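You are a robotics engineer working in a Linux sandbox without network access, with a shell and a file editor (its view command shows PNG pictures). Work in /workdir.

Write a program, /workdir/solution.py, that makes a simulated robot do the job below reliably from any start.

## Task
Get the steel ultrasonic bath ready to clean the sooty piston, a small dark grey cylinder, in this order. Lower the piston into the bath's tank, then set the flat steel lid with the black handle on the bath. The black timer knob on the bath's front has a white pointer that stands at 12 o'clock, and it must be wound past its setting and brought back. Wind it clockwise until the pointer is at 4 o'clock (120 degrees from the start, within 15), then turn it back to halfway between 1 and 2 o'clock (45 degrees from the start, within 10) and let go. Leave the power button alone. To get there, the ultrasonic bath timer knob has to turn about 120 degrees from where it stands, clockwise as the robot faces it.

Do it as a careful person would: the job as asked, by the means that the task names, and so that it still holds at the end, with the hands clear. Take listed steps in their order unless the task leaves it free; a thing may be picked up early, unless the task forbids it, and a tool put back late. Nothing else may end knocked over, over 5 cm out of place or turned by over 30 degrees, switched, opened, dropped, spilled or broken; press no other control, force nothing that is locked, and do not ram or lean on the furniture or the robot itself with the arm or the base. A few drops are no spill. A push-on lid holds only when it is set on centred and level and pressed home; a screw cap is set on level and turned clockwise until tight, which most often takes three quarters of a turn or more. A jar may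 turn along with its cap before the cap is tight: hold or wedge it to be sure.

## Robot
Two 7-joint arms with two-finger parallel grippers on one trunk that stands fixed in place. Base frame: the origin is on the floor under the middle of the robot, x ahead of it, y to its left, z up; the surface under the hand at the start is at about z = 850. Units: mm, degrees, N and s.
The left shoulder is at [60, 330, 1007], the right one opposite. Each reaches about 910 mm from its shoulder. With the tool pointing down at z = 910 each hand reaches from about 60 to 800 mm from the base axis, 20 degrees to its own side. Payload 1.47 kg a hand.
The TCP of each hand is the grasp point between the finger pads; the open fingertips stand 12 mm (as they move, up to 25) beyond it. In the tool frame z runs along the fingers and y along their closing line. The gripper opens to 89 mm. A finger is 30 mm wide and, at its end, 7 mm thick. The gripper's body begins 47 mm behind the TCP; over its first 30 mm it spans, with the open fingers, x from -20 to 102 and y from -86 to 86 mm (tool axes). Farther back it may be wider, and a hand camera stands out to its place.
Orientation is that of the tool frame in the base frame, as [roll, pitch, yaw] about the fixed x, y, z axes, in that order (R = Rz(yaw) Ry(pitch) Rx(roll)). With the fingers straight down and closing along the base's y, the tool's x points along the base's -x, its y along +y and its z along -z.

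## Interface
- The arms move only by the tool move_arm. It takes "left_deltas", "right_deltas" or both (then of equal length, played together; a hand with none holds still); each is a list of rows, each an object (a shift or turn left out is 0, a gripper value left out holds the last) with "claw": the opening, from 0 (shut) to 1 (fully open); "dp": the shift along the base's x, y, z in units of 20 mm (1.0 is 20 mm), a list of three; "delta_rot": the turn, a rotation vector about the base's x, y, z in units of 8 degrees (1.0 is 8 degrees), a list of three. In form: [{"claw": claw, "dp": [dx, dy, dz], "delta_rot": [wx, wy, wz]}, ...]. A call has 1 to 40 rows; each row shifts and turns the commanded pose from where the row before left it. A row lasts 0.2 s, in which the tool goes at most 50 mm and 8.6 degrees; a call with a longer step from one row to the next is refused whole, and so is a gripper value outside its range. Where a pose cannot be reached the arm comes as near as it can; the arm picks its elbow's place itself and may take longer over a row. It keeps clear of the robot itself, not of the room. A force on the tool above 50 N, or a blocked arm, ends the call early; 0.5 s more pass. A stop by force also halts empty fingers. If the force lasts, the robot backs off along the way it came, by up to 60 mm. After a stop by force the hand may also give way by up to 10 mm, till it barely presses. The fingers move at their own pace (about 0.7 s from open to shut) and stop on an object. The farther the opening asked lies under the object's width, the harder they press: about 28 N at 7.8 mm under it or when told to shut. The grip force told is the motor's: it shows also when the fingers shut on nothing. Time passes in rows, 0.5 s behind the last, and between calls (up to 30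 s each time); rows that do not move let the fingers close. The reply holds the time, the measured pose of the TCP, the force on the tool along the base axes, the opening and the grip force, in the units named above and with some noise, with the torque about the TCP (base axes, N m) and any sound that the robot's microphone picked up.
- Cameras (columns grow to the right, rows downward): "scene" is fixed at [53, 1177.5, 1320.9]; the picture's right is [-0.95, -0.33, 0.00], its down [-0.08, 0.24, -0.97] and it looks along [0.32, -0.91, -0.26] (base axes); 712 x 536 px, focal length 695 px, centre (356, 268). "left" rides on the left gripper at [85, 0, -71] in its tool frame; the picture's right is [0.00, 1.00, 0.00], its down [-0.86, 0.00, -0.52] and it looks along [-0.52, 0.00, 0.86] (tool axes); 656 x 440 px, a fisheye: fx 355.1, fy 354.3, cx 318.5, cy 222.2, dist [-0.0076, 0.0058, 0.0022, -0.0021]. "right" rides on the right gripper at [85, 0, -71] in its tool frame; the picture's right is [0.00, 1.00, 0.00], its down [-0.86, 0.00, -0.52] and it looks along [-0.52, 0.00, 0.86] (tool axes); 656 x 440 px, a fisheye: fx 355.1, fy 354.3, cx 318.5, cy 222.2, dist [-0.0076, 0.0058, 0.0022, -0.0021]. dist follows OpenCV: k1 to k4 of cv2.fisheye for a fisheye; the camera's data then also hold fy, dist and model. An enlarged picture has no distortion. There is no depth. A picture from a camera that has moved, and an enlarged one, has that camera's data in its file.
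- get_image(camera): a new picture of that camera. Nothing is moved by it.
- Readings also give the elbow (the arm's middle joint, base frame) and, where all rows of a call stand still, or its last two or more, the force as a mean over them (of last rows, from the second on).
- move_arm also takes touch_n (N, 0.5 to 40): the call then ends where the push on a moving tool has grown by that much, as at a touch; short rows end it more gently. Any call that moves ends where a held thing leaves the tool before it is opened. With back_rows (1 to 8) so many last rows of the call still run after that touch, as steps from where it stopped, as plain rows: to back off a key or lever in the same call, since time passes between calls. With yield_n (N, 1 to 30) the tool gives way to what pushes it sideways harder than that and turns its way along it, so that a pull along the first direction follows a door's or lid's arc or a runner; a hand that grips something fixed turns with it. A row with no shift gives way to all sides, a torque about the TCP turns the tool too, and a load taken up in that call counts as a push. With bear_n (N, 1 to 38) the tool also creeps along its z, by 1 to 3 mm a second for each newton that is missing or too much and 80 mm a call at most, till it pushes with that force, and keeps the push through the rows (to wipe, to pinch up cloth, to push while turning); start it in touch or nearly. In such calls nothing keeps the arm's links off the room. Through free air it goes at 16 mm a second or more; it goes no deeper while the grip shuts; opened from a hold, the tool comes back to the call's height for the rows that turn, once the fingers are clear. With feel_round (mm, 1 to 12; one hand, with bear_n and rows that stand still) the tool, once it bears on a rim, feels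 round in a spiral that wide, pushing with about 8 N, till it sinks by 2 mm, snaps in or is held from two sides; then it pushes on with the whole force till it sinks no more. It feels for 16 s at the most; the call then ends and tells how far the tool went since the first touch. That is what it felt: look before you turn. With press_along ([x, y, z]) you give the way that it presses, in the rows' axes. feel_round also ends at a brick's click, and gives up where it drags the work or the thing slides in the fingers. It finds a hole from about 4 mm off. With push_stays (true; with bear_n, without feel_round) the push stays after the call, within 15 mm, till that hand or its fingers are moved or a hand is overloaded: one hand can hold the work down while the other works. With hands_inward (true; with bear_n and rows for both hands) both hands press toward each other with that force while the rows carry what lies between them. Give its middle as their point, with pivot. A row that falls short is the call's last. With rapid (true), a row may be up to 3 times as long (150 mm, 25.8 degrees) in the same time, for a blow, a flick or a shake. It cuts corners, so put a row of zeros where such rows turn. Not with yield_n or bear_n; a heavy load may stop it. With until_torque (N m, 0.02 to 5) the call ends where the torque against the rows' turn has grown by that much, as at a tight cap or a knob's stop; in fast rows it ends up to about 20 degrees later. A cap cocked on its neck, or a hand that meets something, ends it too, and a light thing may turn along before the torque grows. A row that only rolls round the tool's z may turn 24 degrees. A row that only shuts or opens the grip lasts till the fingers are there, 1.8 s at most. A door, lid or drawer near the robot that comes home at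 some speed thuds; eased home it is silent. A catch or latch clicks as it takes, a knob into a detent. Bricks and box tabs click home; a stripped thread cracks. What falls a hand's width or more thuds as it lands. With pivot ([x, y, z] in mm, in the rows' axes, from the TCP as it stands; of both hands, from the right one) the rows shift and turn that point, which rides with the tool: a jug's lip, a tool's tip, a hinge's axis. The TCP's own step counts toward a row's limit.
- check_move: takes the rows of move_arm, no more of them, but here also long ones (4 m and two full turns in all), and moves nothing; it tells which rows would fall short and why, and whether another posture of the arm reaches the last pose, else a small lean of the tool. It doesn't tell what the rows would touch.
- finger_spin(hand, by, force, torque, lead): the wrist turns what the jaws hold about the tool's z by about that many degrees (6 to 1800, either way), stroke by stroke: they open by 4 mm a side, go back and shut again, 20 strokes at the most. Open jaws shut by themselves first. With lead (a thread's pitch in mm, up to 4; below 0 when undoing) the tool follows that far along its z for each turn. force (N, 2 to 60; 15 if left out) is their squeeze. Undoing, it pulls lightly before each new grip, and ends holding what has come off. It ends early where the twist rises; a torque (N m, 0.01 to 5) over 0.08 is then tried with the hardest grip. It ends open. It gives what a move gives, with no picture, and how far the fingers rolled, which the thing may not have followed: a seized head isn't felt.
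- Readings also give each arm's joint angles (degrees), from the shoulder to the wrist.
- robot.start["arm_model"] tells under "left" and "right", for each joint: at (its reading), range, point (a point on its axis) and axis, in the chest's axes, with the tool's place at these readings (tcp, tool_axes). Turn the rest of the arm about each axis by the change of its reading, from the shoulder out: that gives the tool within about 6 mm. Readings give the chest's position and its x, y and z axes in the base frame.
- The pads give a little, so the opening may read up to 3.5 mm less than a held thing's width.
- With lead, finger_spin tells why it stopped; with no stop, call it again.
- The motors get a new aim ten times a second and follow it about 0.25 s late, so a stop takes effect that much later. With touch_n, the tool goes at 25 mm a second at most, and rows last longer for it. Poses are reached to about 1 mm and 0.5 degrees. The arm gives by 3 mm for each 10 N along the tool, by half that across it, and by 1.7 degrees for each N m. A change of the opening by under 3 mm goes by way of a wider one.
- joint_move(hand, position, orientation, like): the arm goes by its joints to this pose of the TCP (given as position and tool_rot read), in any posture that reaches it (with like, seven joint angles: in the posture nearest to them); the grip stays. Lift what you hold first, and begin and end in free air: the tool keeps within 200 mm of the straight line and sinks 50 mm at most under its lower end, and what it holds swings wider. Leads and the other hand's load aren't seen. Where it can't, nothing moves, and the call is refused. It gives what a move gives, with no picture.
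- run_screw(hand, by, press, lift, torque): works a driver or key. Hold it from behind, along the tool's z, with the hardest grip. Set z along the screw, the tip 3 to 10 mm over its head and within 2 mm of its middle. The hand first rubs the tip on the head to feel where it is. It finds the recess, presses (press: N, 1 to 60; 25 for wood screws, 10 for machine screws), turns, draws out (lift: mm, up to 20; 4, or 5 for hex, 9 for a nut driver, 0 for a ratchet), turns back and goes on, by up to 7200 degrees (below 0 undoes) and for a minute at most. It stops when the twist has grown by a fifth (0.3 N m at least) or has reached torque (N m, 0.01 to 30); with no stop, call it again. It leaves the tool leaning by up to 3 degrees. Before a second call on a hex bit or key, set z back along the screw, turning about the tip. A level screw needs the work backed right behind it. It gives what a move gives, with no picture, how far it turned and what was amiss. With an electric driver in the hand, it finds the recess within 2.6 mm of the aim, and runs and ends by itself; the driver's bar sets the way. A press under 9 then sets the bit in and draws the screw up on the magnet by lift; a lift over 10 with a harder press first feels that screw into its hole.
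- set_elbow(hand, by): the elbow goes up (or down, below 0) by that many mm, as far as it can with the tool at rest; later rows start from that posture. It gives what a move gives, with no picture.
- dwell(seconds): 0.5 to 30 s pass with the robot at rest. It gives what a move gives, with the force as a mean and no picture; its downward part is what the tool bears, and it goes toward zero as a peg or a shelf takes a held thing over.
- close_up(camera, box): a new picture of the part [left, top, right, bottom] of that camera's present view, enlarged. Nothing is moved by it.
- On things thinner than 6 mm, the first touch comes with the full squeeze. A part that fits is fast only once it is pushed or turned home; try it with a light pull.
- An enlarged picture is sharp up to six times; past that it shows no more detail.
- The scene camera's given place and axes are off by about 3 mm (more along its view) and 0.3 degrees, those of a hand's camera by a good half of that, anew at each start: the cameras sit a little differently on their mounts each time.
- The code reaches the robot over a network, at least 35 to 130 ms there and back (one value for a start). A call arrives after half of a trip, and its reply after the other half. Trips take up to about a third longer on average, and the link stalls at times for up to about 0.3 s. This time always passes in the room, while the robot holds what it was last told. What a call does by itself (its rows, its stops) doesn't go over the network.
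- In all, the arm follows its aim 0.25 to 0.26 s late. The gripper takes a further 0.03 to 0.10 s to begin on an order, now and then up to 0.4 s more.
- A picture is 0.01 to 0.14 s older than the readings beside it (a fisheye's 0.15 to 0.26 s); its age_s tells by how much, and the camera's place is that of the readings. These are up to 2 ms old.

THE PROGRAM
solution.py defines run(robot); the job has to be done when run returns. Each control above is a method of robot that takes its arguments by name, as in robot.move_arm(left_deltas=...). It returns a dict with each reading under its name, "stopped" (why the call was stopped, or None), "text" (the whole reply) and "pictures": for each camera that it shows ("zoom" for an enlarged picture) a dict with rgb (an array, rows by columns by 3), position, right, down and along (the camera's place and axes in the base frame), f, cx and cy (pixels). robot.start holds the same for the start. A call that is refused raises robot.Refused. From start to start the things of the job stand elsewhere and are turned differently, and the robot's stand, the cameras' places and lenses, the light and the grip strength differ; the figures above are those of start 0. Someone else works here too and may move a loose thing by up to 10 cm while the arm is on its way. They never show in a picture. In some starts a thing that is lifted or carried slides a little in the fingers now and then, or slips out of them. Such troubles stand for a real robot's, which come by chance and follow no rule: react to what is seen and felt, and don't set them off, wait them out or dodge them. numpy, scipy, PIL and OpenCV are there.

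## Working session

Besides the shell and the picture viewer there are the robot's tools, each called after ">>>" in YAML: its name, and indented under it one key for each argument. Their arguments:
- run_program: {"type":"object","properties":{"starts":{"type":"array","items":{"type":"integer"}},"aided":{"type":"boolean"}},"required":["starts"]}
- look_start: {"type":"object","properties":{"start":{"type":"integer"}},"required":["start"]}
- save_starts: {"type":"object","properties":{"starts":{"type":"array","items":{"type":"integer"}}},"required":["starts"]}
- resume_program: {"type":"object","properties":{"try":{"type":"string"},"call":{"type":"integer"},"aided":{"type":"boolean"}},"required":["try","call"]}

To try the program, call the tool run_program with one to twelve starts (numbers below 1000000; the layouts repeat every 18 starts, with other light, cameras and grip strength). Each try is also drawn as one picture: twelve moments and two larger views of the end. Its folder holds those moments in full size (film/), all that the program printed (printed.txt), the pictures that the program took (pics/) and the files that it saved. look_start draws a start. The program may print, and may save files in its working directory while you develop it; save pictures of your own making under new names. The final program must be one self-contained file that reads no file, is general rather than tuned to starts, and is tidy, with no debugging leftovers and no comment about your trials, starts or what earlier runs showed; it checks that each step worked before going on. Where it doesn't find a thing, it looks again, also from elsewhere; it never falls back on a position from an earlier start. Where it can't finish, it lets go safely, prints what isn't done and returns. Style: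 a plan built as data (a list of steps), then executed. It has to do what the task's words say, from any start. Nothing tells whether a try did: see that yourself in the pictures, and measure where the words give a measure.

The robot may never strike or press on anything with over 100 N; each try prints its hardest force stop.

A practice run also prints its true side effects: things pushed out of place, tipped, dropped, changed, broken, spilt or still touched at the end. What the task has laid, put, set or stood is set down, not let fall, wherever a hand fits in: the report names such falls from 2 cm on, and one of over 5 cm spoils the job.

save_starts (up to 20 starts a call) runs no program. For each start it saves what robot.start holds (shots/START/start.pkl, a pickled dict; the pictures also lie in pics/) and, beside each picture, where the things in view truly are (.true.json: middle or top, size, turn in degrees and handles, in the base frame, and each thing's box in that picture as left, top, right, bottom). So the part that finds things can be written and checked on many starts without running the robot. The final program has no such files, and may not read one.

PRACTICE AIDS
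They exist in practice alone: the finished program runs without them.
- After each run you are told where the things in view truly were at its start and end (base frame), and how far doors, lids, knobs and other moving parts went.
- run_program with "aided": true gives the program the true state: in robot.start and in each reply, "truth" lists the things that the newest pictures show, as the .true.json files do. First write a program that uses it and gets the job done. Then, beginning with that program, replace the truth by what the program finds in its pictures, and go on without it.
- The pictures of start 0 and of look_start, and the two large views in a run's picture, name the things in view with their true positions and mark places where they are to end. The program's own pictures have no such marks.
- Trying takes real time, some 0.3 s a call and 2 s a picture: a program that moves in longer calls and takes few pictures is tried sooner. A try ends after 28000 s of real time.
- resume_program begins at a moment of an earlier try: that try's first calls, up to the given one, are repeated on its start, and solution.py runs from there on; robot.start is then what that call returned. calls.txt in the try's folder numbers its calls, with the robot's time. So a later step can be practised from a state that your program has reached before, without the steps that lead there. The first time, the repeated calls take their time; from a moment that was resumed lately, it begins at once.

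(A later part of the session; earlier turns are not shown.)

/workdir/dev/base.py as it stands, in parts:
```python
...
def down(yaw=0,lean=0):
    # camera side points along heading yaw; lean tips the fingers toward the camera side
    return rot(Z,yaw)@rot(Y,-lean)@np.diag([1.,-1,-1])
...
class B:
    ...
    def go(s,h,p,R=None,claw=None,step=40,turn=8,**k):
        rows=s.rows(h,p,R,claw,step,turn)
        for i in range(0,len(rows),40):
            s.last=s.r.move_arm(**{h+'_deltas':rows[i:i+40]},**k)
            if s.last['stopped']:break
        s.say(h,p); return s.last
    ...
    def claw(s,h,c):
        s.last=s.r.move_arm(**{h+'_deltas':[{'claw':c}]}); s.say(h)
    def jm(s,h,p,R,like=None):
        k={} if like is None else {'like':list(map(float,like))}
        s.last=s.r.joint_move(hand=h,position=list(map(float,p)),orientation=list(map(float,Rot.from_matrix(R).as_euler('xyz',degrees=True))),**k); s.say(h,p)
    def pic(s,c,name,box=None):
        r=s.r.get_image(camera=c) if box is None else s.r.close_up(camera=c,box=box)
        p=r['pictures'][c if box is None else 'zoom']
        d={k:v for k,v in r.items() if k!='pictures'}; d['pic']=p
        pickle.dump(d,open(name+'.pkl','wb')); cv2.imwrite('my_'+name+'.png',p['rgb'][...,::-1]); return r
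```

```bash
cd /workdir; ls runs/003_start0 runs/003_start0/*/; cat runs/003_start0/printed.txt | head -60; cat runs/003_start0/calls.txt | cut -c1-200; cd runs/003_start0; python3 -c "
import cv2,numpy as np,glob
def L(n):
    f=glob.glob('**/my_'+n+'.png',recursive=True)[0]; im=cv2.imread(f); o=np.zeros((660,660,3),np.uint8); o[:im.shape[0],:im.shape[1]]=im; return o
cv2.imwrite('../../pics/a.png',np.vstack([np.hstack([L('top1'),L('top1z'),L('top2')]),np.hstack([L('front1'),L('front1z'),L('front1z')*0])]))"
```

```text
runs/003_start0:
calls.txt
film
film.png
front1.pkl
front1z.pkl
my_front1.png
my_front1z.png
my_top1.png
my_top1z.png
my_top2.png
pics
printed.txt
solution.py
top1.pkl
top1z.pkl
top2.pkl

runs/003_start0/film/:
00_0s.png
01_0s.png
02_6s.png
03_6s.png
04_6s.png
05_6s.png
06_14s.png
07_14s.png
08_14s.png
09_14s.png
10_18s.png
11_18s.png

runs/003_start0/pics/:
000_left.json
000_left.png
000_right.json
000_right.png
000_scene.json
000_scene.png
005_left.json
005_left.png
006_zoom.json
006_zoom.png
008_left.json
008_left.png
012_left.json
012_left.png
013_zoom.json
013_zoom.png
2.0 right [ 300 -300 1230] [300.8, -299.3, 1229.1] [179.8, 0.0, 180.0] F [-0.6, 0.8, -0.2] M [0.0, -0.03, -0.01] w 89.0 0.1 q [36.2, -36.8, -14.2, 102.8, -9.0, 112.8, -158.8] None []
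time: 2.0
left_position: [318.6, 228.2, 1272.6]
left_tool_rot: [-180.0, 0.0, -180.0]
left_contact_force: [0.1, 0.5, -0.3]
left_moment: [-0.03, -0.03, 0.02]
left_grip_width: 88.6
left_gripper_force: 0.0
left_joint angles: [84.9, -32.9, -31.3, 85.7, -19.3, 121.6, -132.6]
left_elbow: [74.8, 453.2, 1275.5]
right_position: [300.8, -299.3, 1229.1]
right_tool_rot: [179.8, 0.0, 180.0]
right_contact_force: [-0.6, 0.8, -0.2]
right_moment: [0.0, -0.03, -0.01]
right_grip_width: 89.0
right_gripper_force: 0.1
right_joint angles: [36.2, -36.8, -14.2, 102.8, -9.0, 112.8, -158.8]
right_elbow: [-37.4, -422.1, 1272.5]
right joints allow a turn about the tool's z of: [360.0, -90.0]
chest position: [-0.0, 0.1, 1007.0]
chest axes: [[1.0, 0.0, 0.0], [0.0, 1.0, -0.0001], [0.0, 0.0001, 1.0]]
5.7 left [ 450  200 1200] [449.8, 200.5, 1199.7] [179.9, -19.9, 0.2] F [0.1, 1.0, -0.4] M [0.03, -0.02, 0.0] w 88.6 0.1 q [0.9, -25.6, 15.2, 108.5, 1.2, 77.0, 15.9] None []
time: 5.7
left_position: [449.8, 200.5, 1199.7]
left_tool_rot: [179.9, -19.9, 0.2]
left_contact_force: [0.1, 1.0, -0.4]
left_moment: [0.03, -0.02, 0.0]
left_grip_width: 88.6
left_gripper_force: 0.1
left_joint angles: [0.9, -25.6, 15.2, 108.5, 1.2, 77.0, 15.9]
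left_elbow: [-20.6, 318.5, 1290.1]
right_position: [300.9, -298.8, 1229.3]
right_tool_rot: [180.0, 0.0, -180.0]
right_contact_force: [-0.3, 0.7, 0.9]
right_moment: [0.01, 0.02, -0.03]
right_grip_width: 89.0
right_gripper_force: 0.1
right_joint angles: [36.2, -36.7, -14.0, 102.7, -9.0, 112.8, -158.7]
right_elbow: [-41.6, -414.7, 1270.5]
chest position: [-0.0, -0.0, 1007.0]
chest axes: [[1.0, 0.0, 0.0], [0.0, 1.0, 0.0], [0.0, 0.0, 1.0]]
7.2 left [ 600  160 1200] [599.8, 157.9, 1201.3] [-179.8, -20.0, -0.4] F [-0.4, -0.9, 0.6] M [0.01, -0.02, 0.03] w 88.6 0.1 q [1.5, 6.6, 21.1, 77.2, -10.0, 78.2, 22.2] None []
taken dict_keys(['stopped', 'text', 'taken', 'truth', 'pictures'])
1.63 times; it has an f, cx and cy of its own {'position': array([ 656.8,  158.6, 1295. ]), 'right': array([-0.0077, -1.    , -0.0042]), 'down': array([-0.9814,  0.0068,  0.1917]), 'along': array([-0.1916,  0.0057, -0.9814]), 'f': 579.5, 'cx': 301.5, 'cy': 386.2, 'age_s': 0.17, 'rgb': (656, 656, 3)}
8.7 left [ 630  160 1130] [629.6, 161.5, 1130.3] [179.6, -31.0, 0.4] F [0.3, -1.0, -0.4] M [-0.01, 0.04, -0.01] w 88.6 0.2 q [0.1, 0.7, 19.5, 101.0, -13.1, 49.6, 25.7] None []
10.8 left [ 400  160 1150] [399.6, 160.4, 1148.7] [-180.0, -45.1, 0.1] F [-0.2, 0.4, 0.3] M [0.05, 0.0, 0.0] w 88.6 0.2 q [9.5, -51.1, 20.2, 144.0, -6.0, 44.4, 31.1] None []
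14.2 left [400 126 960] [400.8, 126.6, 960.8] [-177.3, -84.7, -2.6] F [1.0, 0.7, 0.3] M [-0.03, -0.01, -0.02] w 88.6 0.0 q [48.1, -20.3, 10.7, 168.0, -113.6, 66.2, 152.3] None []
17.3 left [ 350   60 1100] [350.3, 58.7, 1100.3] [179.9, -0.4, -0.2] F [1.2, -0.7, 0.2] M [0.01, 0.01, 0.0] w 88.6 0.0 q [69.6, -17.2, -22.0, 111.3, -6.6, 84.4, 49.0] None []
left hand would fall short: row 1, 2 (row 1: the arm is stretched; short by 319.0 mm and 0.0 degrees; another posture of the arm reaches the last pose) dict_keys(['stopped', 'text', 'left hand would fall short', 'truth', 'pictures'])
Traceback (most recent call last):
  File "solution.py", line 61, in run
    b.jm('right',[350,-130,1100],R,like=[0,0,0,60,90,60,0])
    ~~~~^^^^^^^^^^^^^^^^^^^^^^^^^^^^^^^^^^^^^^^^^^^^^^^^^^^
  File "solution.py", line 38, in jm
    s.last=s.r.joint_move(hand=h,position=list(map(float,p)),orientation=list(map(float,Rot.from_matrix(R).as_euler('xyz',degrees=True))),**k); s.say(h,p)
           ~~~~~~~~~~~~~~^^^^^^^^^^^^^^^^^^^^^^^^^^^^^^^^^^^^^^^^^^^^^^^^^^^^^^^^^^^^^^^^^^^^^^^^^^^^^^^^^^^^^^^^^^^^^^^^^^^^^^^^^^^^^^^^^^^^^
1 2.0 s move_arm
2 5.7 s joint_move
3 7.2 s move_arm
4 7.3 s get_image
5 7.5 s close_up
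6 8.7 s move_arm
7 8.8 s get_image
8 10.8 s move_arm
9 14.2 s move_arm
10 14.3 s get_image
11 14.4 s close_up
12 17.3 s move_arm
13 17.4 s check_move
```

View /workdir/pics/a.png

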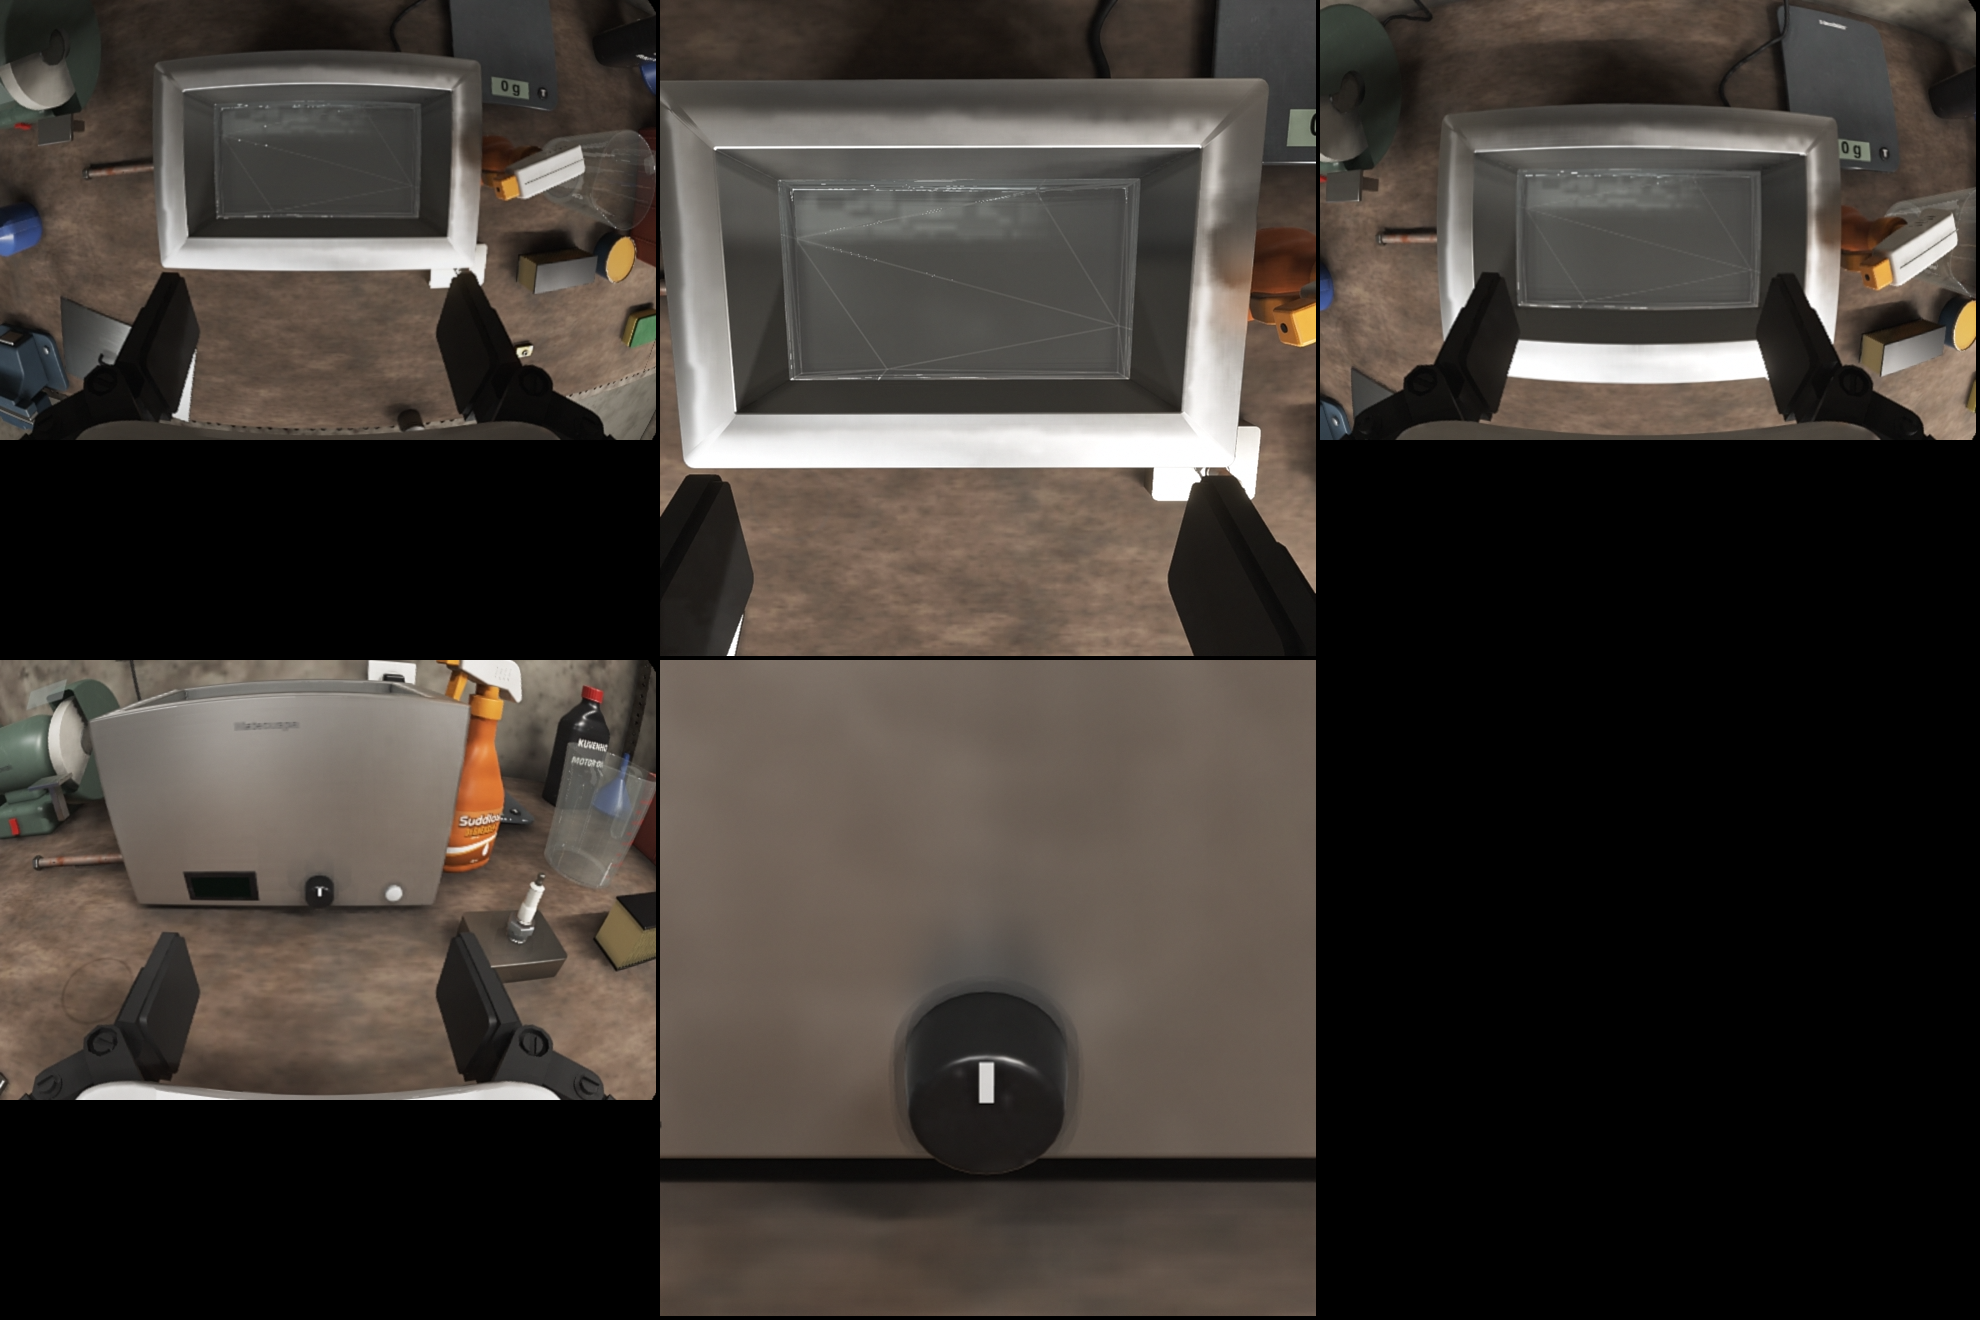

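```bash
cd /workdir/dev && cat > e2.py <<'E'
def run(robot):
    b=B(robot)
    b.go('right',[300,-330,1230])
    b.jm('right',[400,-330,1200],down(0,20),like=[0,0,0,90,0,70,0])
    b.jm('left',[420,400,1150],down(0,20),like=[-20,0,0,90,0,70,0])
    b.go('left',[325,492,1000],down(-15,31))
    b.pic('left','lid1')
    b.pic('left','lid1z',[220,120,420,320])
    b.go('left',[325,300,1000],down(75,70))
    b.pic('left','lid2')
    b.go('left',[500,300,1200],down(0,0))
    b.go('left',[420,150,1080],down(0,0))
    b.go('right',[420,-150,1080],down(90,70))
    b.go('right',[420,-100,1080],down(90,110))
    b.pic('right','g_side_open')
    b.claw('left',0.45)
    b.pic('right','g_side_40')
    b.go('left',[420,150,1080],down(90,0))
    b.pic('right','g_front_40')
    b.claw('left',1)
    b.pic('right','g_front_89')
    b.claw('left',0.25)
    b.pic('right','g_front_22')
    b.claw('left',0)
    b.pic('right','g_front_0')
    b.pic('left','own_0')
E
cat base.py e2.py > ../solution.py
```

```text
(no output)
```

>>> run_program:
  starts: [0]
  aided: true

```text
start 0: the program ran to its end; ended at 35 s after 24 calls; force stops 0; side effects: none; picture: runs/004_start0/film.png
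truly, at the start (base frame, mm): sooty piston middle [229.0, 7.0, 873.0], turned 47.0 degrees; bath lid middle [325.0, 492.0, 866.0], turned -105.0 degrees; ultrasonic bath middle [650.0, 160.0, 940.0], turned -90.0 degrees; ultrasonic bath timer knob middle [553.0, 126.0, 882.0], turned to 0.0 degrees (shut 0.0, open 270.0); degreaser bottle trigger middle [640.0, 9.0, 1030.0], turned to -0.0 degrees (shut 0.0, open 20.0); new spark plug middle [510.0, -30.0, 894.0], turned -90.0 degrees; brass jet block middle [350.0, -180.0, 858.0], turned -90.0 degrees; spark plug stand middle [510.0, -30.0, 861.0], turned -90.0 degrees; new air filter middle [500.0, -200.0, 877.0], turned -86.0 degrees; ultrasonic bath power button middle [559.0, 65.0, 876.0], slid to -0.0 (shut 0.0, open 2.0); degreaser bottle middle [650.0, -20.0, 962.0], turned -70.0 degrees
truly, at the end (base frame, mm): sooty piston middle [229.0, 7.0, 873.0], turned 47.0 degrees; bath lid middle [325.0, 492.0, 866.0], turned -105.0 degrees; ultrasonic bath middle [650.0, 160.0, 940.0], turned -90.0 degrees; ultrasonic bath timer knob middle [553.0, 126.0, 882.0], turned to 0.0 degrees (shut 0.0, open 270.0); new spark plug middle [510.0, -30.0, 894.0], turned -90.0 degrees; new air filter middle [500.0, -200.0, 877.0], turned -86.0 degrees; spark plug stand middle [510.0, -30.0, 861.0], turned -90.0 degrees; brass jet block middle [350.0, -180.0, 858.0], turned -90.0 degrees; degreaser bottle trigger middle [640.0, 9.0, 1030.0], turned to -0.0 degrees (shut 0.0, open 20.0); ultrasonic bath power button middle [559.0, 65.0, 876.0], slid to -0.0 (shut 0.0, open 2.0); degreaser bottle middle [650.0, -20.0, 962.0], turned -70.0 degrees; measuring jug middle [650.0, -220.0, 922.0], turned -70.0 degrees; open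 grease tin middle [510.0, -340.0, 868.0], turned -90.0 degrees; spindle nut middle [648.0, 316.0, 859.0], turned 170.0 degrees; wheel spindle middle [644.0, 410.0, 859.0], turned -88.0 degrees
truly, parts that move: ultrasonic bath timer knob turns from 0 (shut) to 270 (open) degrees: 0 at the start, 0 to 0 on the way, 0 at the end; degreaser bottle trigger turns from 0 (shut) to 20 (open) degrees: -0 at the start, -0 to -0 on the way, -0 at the end; ultrasonic bath power button slides from 0 (shut) to 2 (open) mm: -0 at the start, -0 to -0 on the way, -0 at the end; vice jaw slides from 0 (shut) to 80 (open) mm: 0 at the start, 0 to 0 on the way, 0 at the end; vice screw bar turns from 0 (shut) to 200 (open) degrees: 0 at the start, 0 to 0 on the way, 0 at the end; bench grinder switch turns from -7 (shut) to 7 (open) degrees: -7 at the start, -7 to -7 on the way, -7 at the end; bottom left small-parts cabinet drawer slides from 0 (shut) to 125 (open) mm: 0 at the start, 0 to 0 on the way, 0 at the end; bottom second small-parts cabinet drawer slides from 0 (shut) to 125 (open) mm: 0 at the start, 0 to 0 on the way, 0 at the end
2.0 right [ 300 -330 1230] [301.0, -329.6, 1229.6] [179.8, 0.0, 180.0] F [-0.6, 0.9, -0.1] M [-0.01, -0.02, -0.01] w 89.0 0.1 q [35.7, -38.1, -17.0, 102.6, -11.1, 113.7, -162.4] None []
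6.0 right [ 400 -330 1200] [400.1, -330.0, 1200.1] [179.9, -19.9, 0.2] F [0.1, -0.6, 0.3] M [-0.01, 0.03, 0.04] w 89.0 0.0 q [-0.6, -38.0, 0.4, 117.9, 0.3, 80.2, -0.5] None []
9.1 left [ 420  400 1150] [420.0, 400.0, 1150.1] [180.0, -19.9, 0.0] F [-0.6, 0.1, -0.1] M [-0.01, -0.01, 0.01] w 88.6 0.1 q [-15.5, -35.8, 1.2, 125.0, 5.8, 71.5, -15.3] None []
10.9 left [ 325  492 1000] [324.8, 491.3, 999.8] [-180.0, -31.5, -15.0] F [-1.0, -1.1, -0.4] M [0.0, 0.03, 0.0] w 88.6 0.1 q [-16.4, -55.0, -27.7, 159.1, 2.5, 52.2, -53.4] None []
15.0 left [ 325  300 1000] [325.3, 300.1, 999.8] [179.9, -69.9, 75.1] F [-0.6, -0.3, 0.2] M [-0.02, -0.01, -0.04] w 88.6 0.1 q [-11.4, -36.6, 59.0, 150.3, -33.4, 82.3, 122.5] None []
18.6 left [ 500  300 1200] [499.0, 300.8, 1199.9] [-179.8, 0.3, 0.1] F [0.4, 0.5, -0.2] M [0.01, -0.01, -0.01] w 88.6 0.1 q [9.0, -1.2, -4.9, 79.4, -0.3, 102.2, 4.1] None []
20.4 left [ 420  150 1080] [420.4, 150.5, 1081.1] [-180.0, -0.2, 0.1] F [-0.3, -0.3, -0.5] M [0.02, -0.01, 0.05] w 88.6 0.1 q [17.3, -15.0, 7.9, 113.6, 2.0, 81.1, 24.7] None []
23.7 right [ 420 -150 1080] [420.0, -150.2, 1079.9] [-179.7, -70.2, 89.7] F [-0.5, 0.0, 0.1] M [0.0, -0.02, -0.02] w 89.0 0.0 q [67.9, -45.6, -59.9, 141.5, 38.2, 53.3, -99.2] None []
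25.4 right [ 420 -100 1080] [420.6, -100.2, 1079.9] [0.3, -70.0, -90.4] F [-0.3, -0.4, -0.3] M [0.04, -0.01, 0.03] w 89.0 0.1 q [93.5, -72.0, -85.3, 146.7, 60.8, 44.2, -134.9] None []
26.7 left None [420.4, 150.3, 1080.7] [179.9, -0.1, 0.0] F [-0.3, -0.4, 0.5] M [0.0, 0.0, 0.0] w 39.8 0.1 q [17.3, -15.0, 7.9, 113.7, 2.1, 81.0, 24.6] None []
29.9 left [ 420  150 1080] [419.8, 150.0, 1078.5] [179.8, 0.0, 89.9] F [0.7, -0.3, 0.3] M [0.02, 0.02, -0.01] w 39.8 0.1 q [6.4, -15.8, 17.3, 114.2, 4.6, 80.8, 112.2] None []
31.3 left None [419.8, 149.5, 1078.9] [179.8, 0.0, 89.7] F [-0.3, 0.5, -0.7] M [0.01, 0.02, 0.02] w 88.7 0.0 q [6.4, -15.7, 17.3, 114.1, 4.6, 80.9, 112.2] None []
32.9 left None [419.8, 149.5, 1078.9] [179.8, 0.0, 89.7] F [-0.1, -1.3, -0.2] M [0.0, 0.01, 0.01] w 22.1 0.0 q [6.4, -15.7, 17.3, 114.1, 4.6, 80.9, 112.2] None []
34.1 left None [419.8, 149.5, 1078.9] [179.8, 0.0, 89.7] F [0.8, -0.8, 0.1] M [0.02, -0.05, -0.01] w 0.0 20.7 q [6.4, -15.7, 17.3, 114.1, 4.6, 80.9, 112.2] None []
```

```bash
cd /workdir/dev && cat > dv.py <<'E'
import numpy as np, cv2, pickle
from scipy.spatial.transform import Rotation as Rot
def project(p,P):
    d=np.asarray(P,float)-p['position']; x,y,z=d@p['right'],d@p['down'],d@p['along']
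    if p.get('model')=='fisheye':
        r=np.hypot(x,y)+1e-9; t=np.arctan2(r,z); k=p['dist']; td=t*(1+k[0]*t**2+k[1]*t**4+k[2]*t**6+k[3]*t**8)
        return np.stack([p['f']*x/r*td+p['cx'],p['fy']*y/r*td+p['cy']],-1)
    return np.stack([p['f']*x/z+p['cx'],p['f']*y/z+p['cy']],-1)
def ortho(p,o,u,v,ur,vr,s=2,grid=20,gain=1,gamma=1,off=0.0):
    a=np.arange(ur[0],ur[1],1/s); b=np.arange(vr[0],vr[1],1/s)
    P=np.asarray(o,float)+a[None,:,None]*np.asarray(u,float)+b[:,None,None]*np.asarray(v,float)
    uv=(project(p,P)+off).astype(np.float32)
    im=cv2.remap(p['rgb'][...,::-1].copy(),uv[...,0],uv[...,1],cv2.INTER_CUBIC)
    im=np.clip(255*(im/255.)**gamma*gain,0,255).astype(np.uint8)
    if grid:
        ov=im.copy()
        for g in range(-1000,1000,grid):
            if ur[0]<=g<ur[1]: x=int((g-ur[0])*s); cv2.line(ov,(x,0),(x,9999),(0,255,0),1); cv2.putText(im,str(g),(x+1,10),0,.35,(0,255,255));cv2.putText(ov,str(g),(x+1,10),0,.35,(0,255,255))
            if vr[0]<=g<vr[1]: y=int((g-vr[0])*s); cv2.line(ov,(0,y),(9999,y),(0,255,0),1); cv2.putText(im,str(g),(0,y-1),0,.35,(0,255,255));cv2.putText(ov,str(g),(0,y-1),0,.35,(0,255,255))
        im=cv2.addWeighted(im,.75,ov,.25,0)
    return im
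def tile(ims,n):
    h=max(i.shape[0] for i in ims); w=max(i.shape[1] for i in ims)
    ims=[cv2.copyMakeBorder(i if i.ndim==3 else cv2.cvtColor(i,cv2.COLOR_GRAY2BGR),0,h-i.shape[0],0,w-i.shape[1],0) for i in ims]
    while len(ims)%n: ims.append(ims[0]*0)
    return np.vstack([np.hstack(ims[i:i+n]) for i in range(0,len(ims),n)])
def L(run,n): return pickle.load(open(f'/workdir/runs/{run}/{n}.pkl','rb'))
E
python3 -c "
from dv import *
r='004_start0'
ims=[]
for n in ['g_side_open','g_side_40']:
    ims.append(ortho(L(r,n)['pic'],[420.4,150.4,1081],[1,0,0],[0,0,-1],[-90,140],[-190,40],s=2.6,gamma=.55))
for n in ['g_front_89','g_front_40','g_front_22','g_front_0']:
    ims.append(ortho(L(r,n)['pic'],[419.8,149.6,1078.9],[1,0,0],[0,0,-1],[-115,115],[-190,40],s=2.6,gamma=.55))
cv2.imwrite('../pics/a.png',tile(ims,3))
ims=[L(r,n)['pic']['rgb'][...,::-1] for n in ['lid1','lid1z','lid2']]
cv2.imwrite('../pics/b.png',tile(ims,3))
"
```

```text
(no output)
```

View /workdir/pics/a.png

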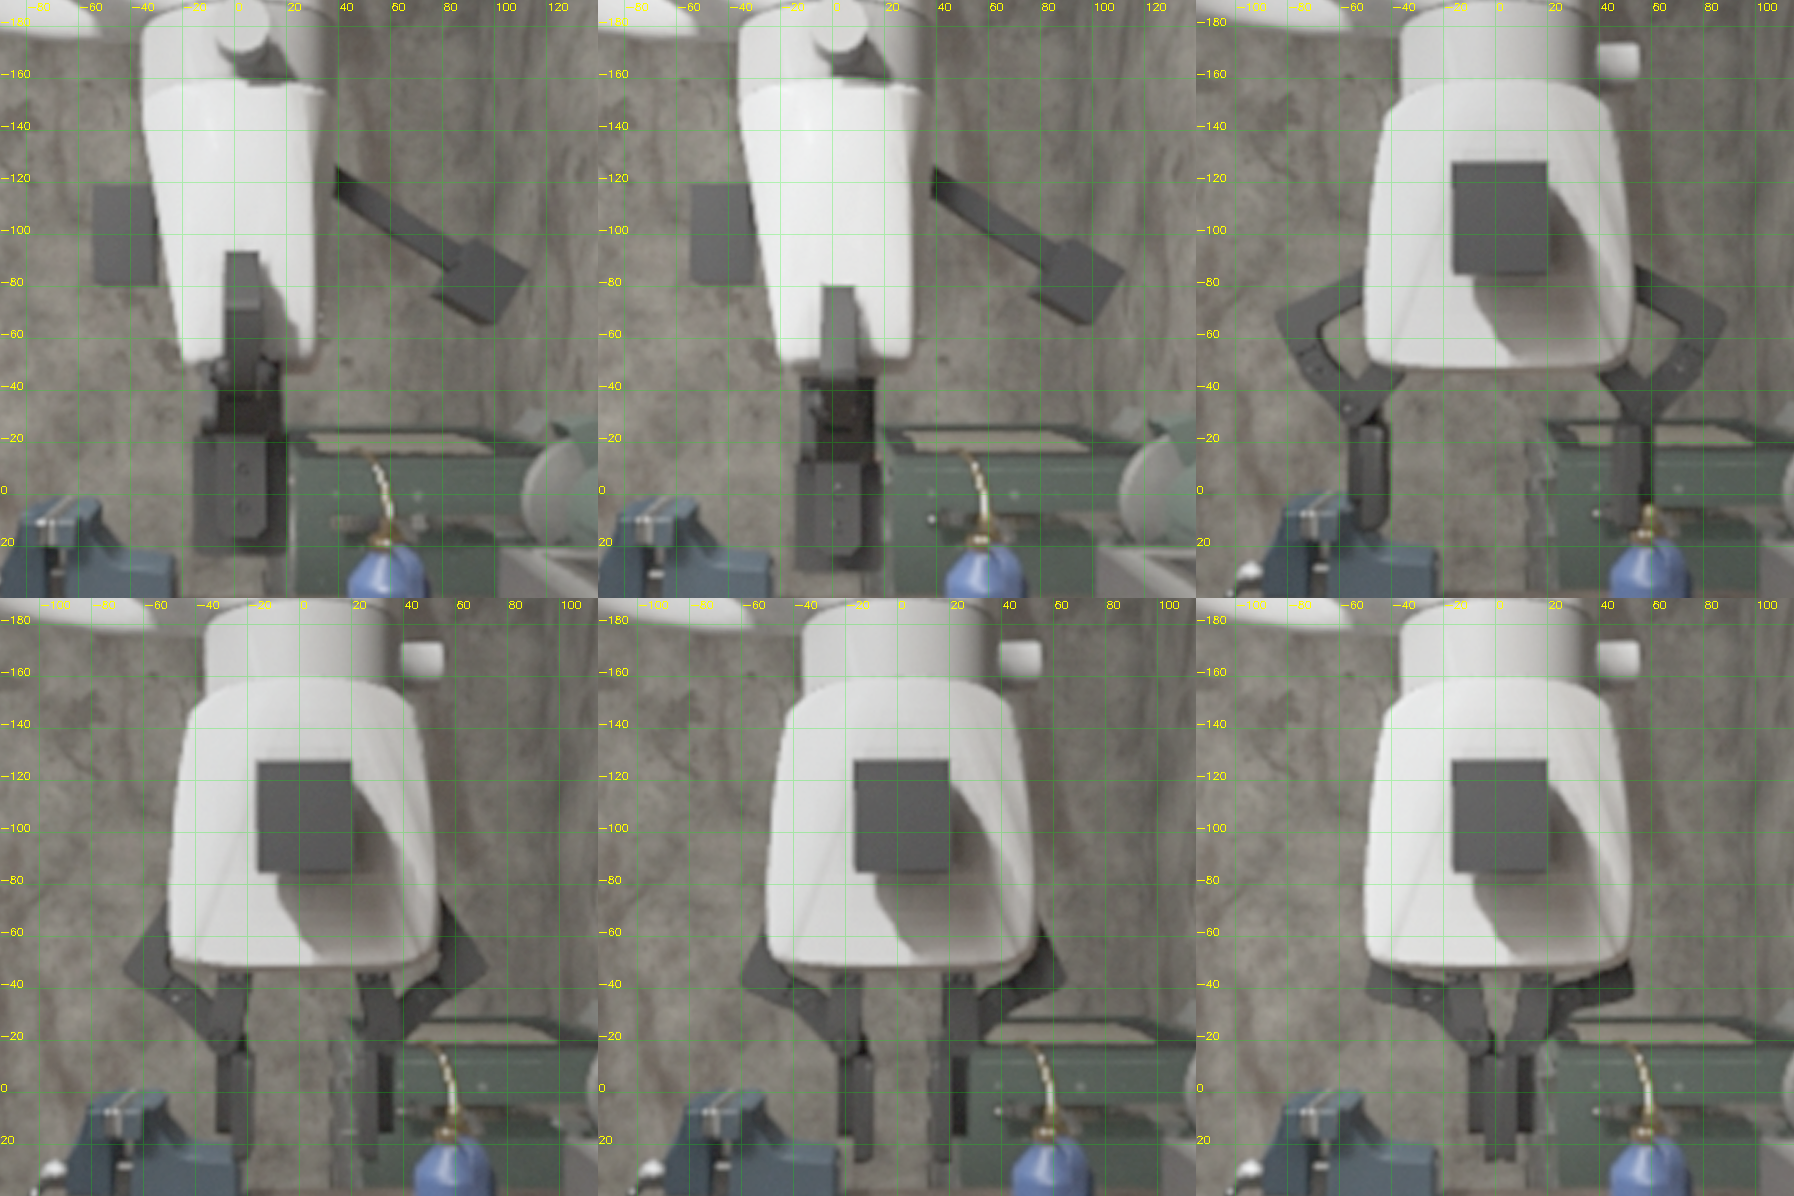

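View /workdir/pics/b.png

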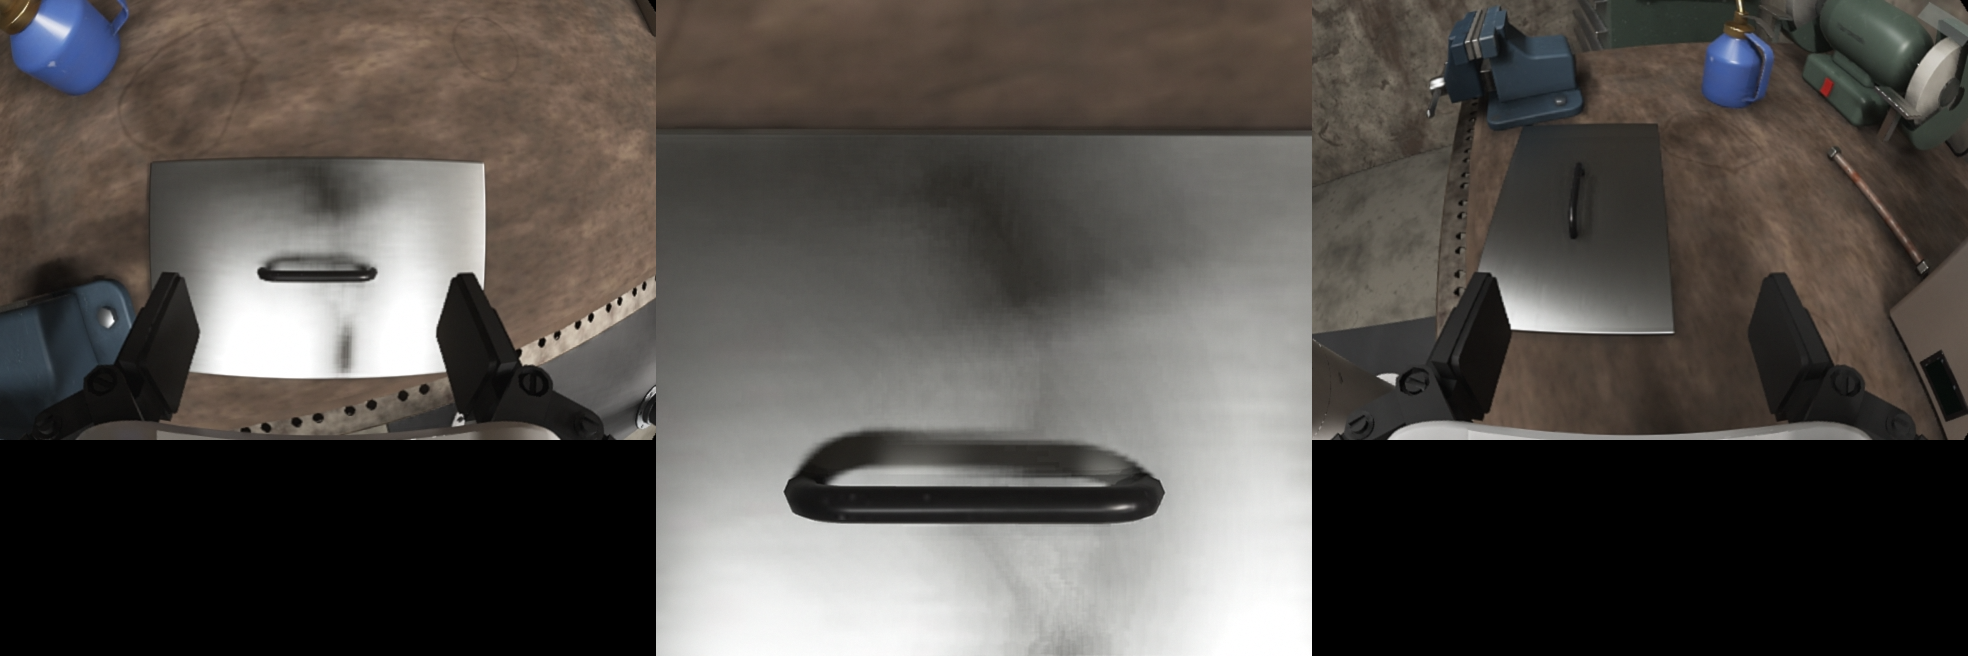

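```bash
cd /workdir/dev && python3 -c "
from dv import *
r='003_start0'
ims=[]
ims.append(ortho(L(r,'top1z')['pic'],[650,160,1030],[0,-1,0],[-1,0,0],[-150,150],[-100,100],s=3,grid=10,gamma=.8))
ims.append(ortho(L(r,'front1')['pic'],[562,160,850],[0,-1,0],[0,0,-1],[-150,150],[-190,10],s=3,grid=10,gamma=.7))
ims.append(ortho(L(r,'front1z')['pic'],[544,126,882],[0,-1,0],[0,0,-1],[-30,30],[-25,15],s=15,grid=5,gamma=.6))
p=pickle.load(open('../shots/15/start.pkl','rb'))['pictures']['left']
r='004_start0'
u=np.array([np.cos(np.radians(-105)),np.sin(np.radians(-105)),0]); v=np.cross(u,[0,0,1])
ims.append(ortho(L(r,'lid1z')['pic'],[325,492,876],u,v,[-60,60],[-40,40],s=7.5,grid=5,gamma=.6))
cv2.imwrite('../pics/a.png',tile(ims,2))
"
```

```text
(no output)
```

View /workdir/pics/a.png

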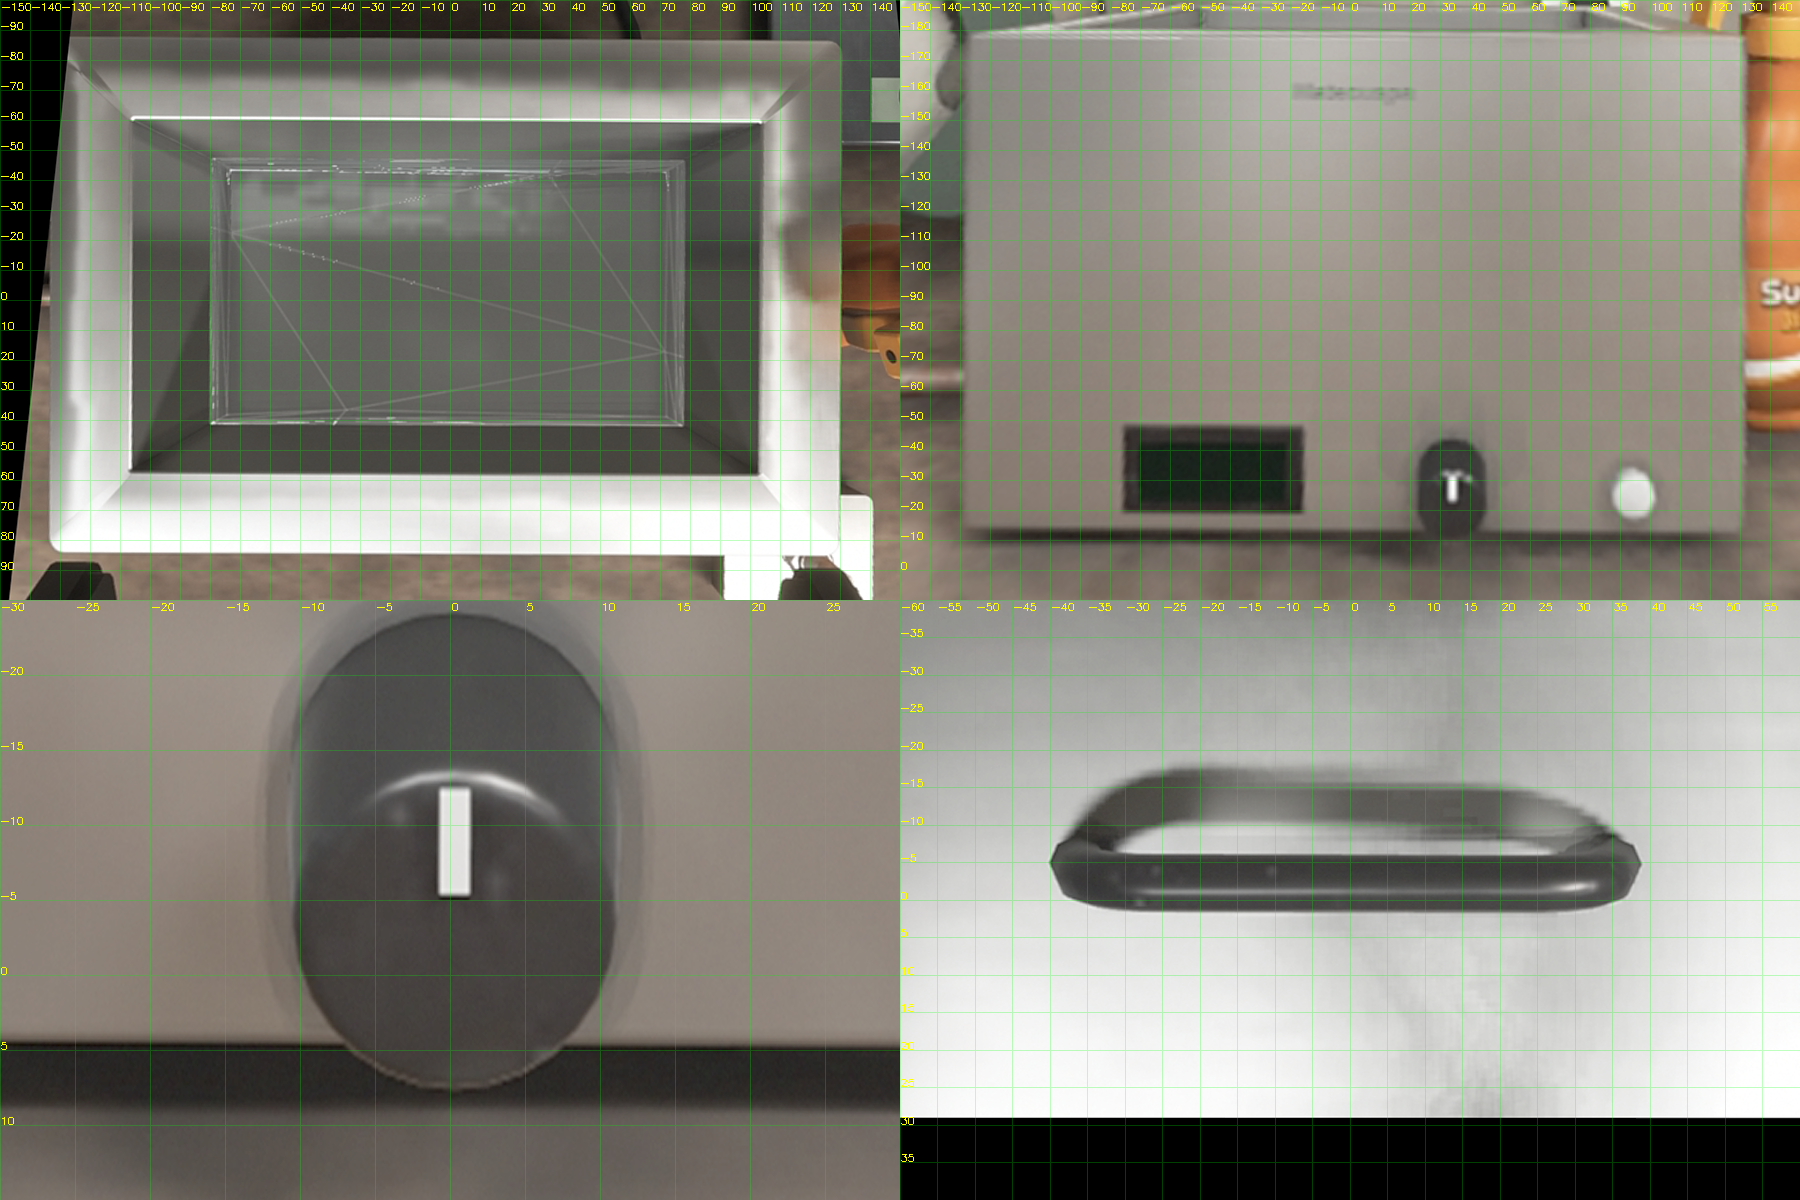

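```bash
cd /workdir/dev && cat >> dv.py <<'E'
import json
def start(i): return pickle.load(open(f'/workdir/shots/{i}/start.pkl','rb'))
def truth(i):
    th={}
    for c in ['scene','left','right']:
        for t in json.load(open(f'/workdir/shots/{i}/pics/000_{c}.true.json'))['things']: th[t['name']]=t
    return th
def bathframe(i):
    t=truth(i)['ultrasonic bath']; y=np.radians(t['yaw']+90)
    return np.array(t['centre'][:2]+[0.]),np.array([np.cos(y),np.sin(y),0]),np.array([-np.sin(y),np.cos(y),0])
def ray(p,u,v):
    x=(u-p['cx'])/p['f']; y=(v-p['cy'])/p.get('fy',p['f'])
    if p.get('model')=='fisheye':
        r=np.hypot(x,y); d=np.array([np.sin(r)*x/r,np.sin(r)*y/r,np.cos(r)])
    else: d=np.array([x,y,1.])
    d=d@np.array([p['right'],p['down'],p['along']]); return d/np.linalg.norm(d)
def tri(obs):
    A=np.zeros((3,3));b=np.zeros(3)
    for o,d in obs:
        M=np.eye(3)-np.outer(d,d);A+=M;b+=M@o
    return np.linalg.solve(A,b)
E
python3 -c "
from dv import *
p=start(1)['pictures']['scene']
cv2.imwrite('../pics/a.png',cv2.resize(p['rgb'][:330,250:660,::-1],None,fx=2.6,fy=2.6))
r='003_start0'
a,b,c=L(r,'top1')['pic'],L(r,'top2')['pic'],L(r,'front1')['pic']
for x,y,z in [((495,178),(1862-1320,264),None),((500,199),(1868-1320,289),None)]:
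    print(tri([(a['position'],ray(a,*x)),(b['position'],ray(b,*y))]))
ims=[ortho(start(i)['pictures']['scene'],bathframe(i)[0]+bathframe(i)[1]*-12,-bathframe(i)[2],[0,0,-1],[80,260],[-1100,-980],s=4,grid=10,gamma=.7) for i in (6,12,17)]
ims.append(ortho(c,[638,160,0],[0,-1,0],[0,0,-1],[80,260],[-1100,-980],s=4,grid=10,gamma=.7))
cv2.imwrite('../pics/b.png',tile(ims,2))
for i in range(18):
    o,A,Lf=bathframe(i); t=truth(i)
    f=lambda n:(lambda d:np.round([d@A,d@Lf]))(np.array(t[n]['centre'])-o)
    print(i,'piston',f('sooty piston'),'lid',f('bath lid'),'robot',np.round([-o@A,-o@Lf]))
"
```

```text
[ 641.0756467    25.57699847 1048.73831729]
[ 625.59723416   21.5085321  1051.41663709]
0 piston [-421. -153.] lid [-325.  332.] robot [-650. -160.]
1 piston [-371. -361.] lid [-320.  181.] robot [-650. -160.]
2 piston [-390. -187.] lid [-335.  279.] robot [-650. -160.]
3 piston [-221. -133.] lid [-190.  273.] robot [-750.  -60.]
4 piston [-205. -106.] lid [-273.  197.] robot [-749.   40.]
5 piston [-237. -451.] lid [-271.  329.] robot [-700. -310.]
6 piston [-335. -138.] lid [-261.  348.] robot [-650.  140.]
7 piston [-331. -413.] lid [-325.  384.] robot [-700. -210.]
8 piston [-402.  -66.] lid [-342.  253.] robot [-650.  140.]
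9 piston [-404. -259.] lid [-263.   98.] robot [-700. -210.]
10 piston [-339. -443.] lid [-291.  140.] robot [-850. -160.]
11 piston [-390. -229.] lid [-275.  245.] robot [-650. -160.]
12 piston [-254. -182.] lid [-263.  161.] robot [-699.   90.]
13 piston [-403. -265.] lid [-240.  157.] robot [-650. -160.]
14 piston [-175.  -91.] lid [-176.  281.] robot [-649.   90.]
15 piston [-230. -291.] lid [-362.  174.] robot [-650.  -60.]
16 piston [-284. -268.] lid [-267.   68.] robot [-700. -210.]
17 piston [-332. -149.] lid [-270.  244.] robot [-749.   40.]
```

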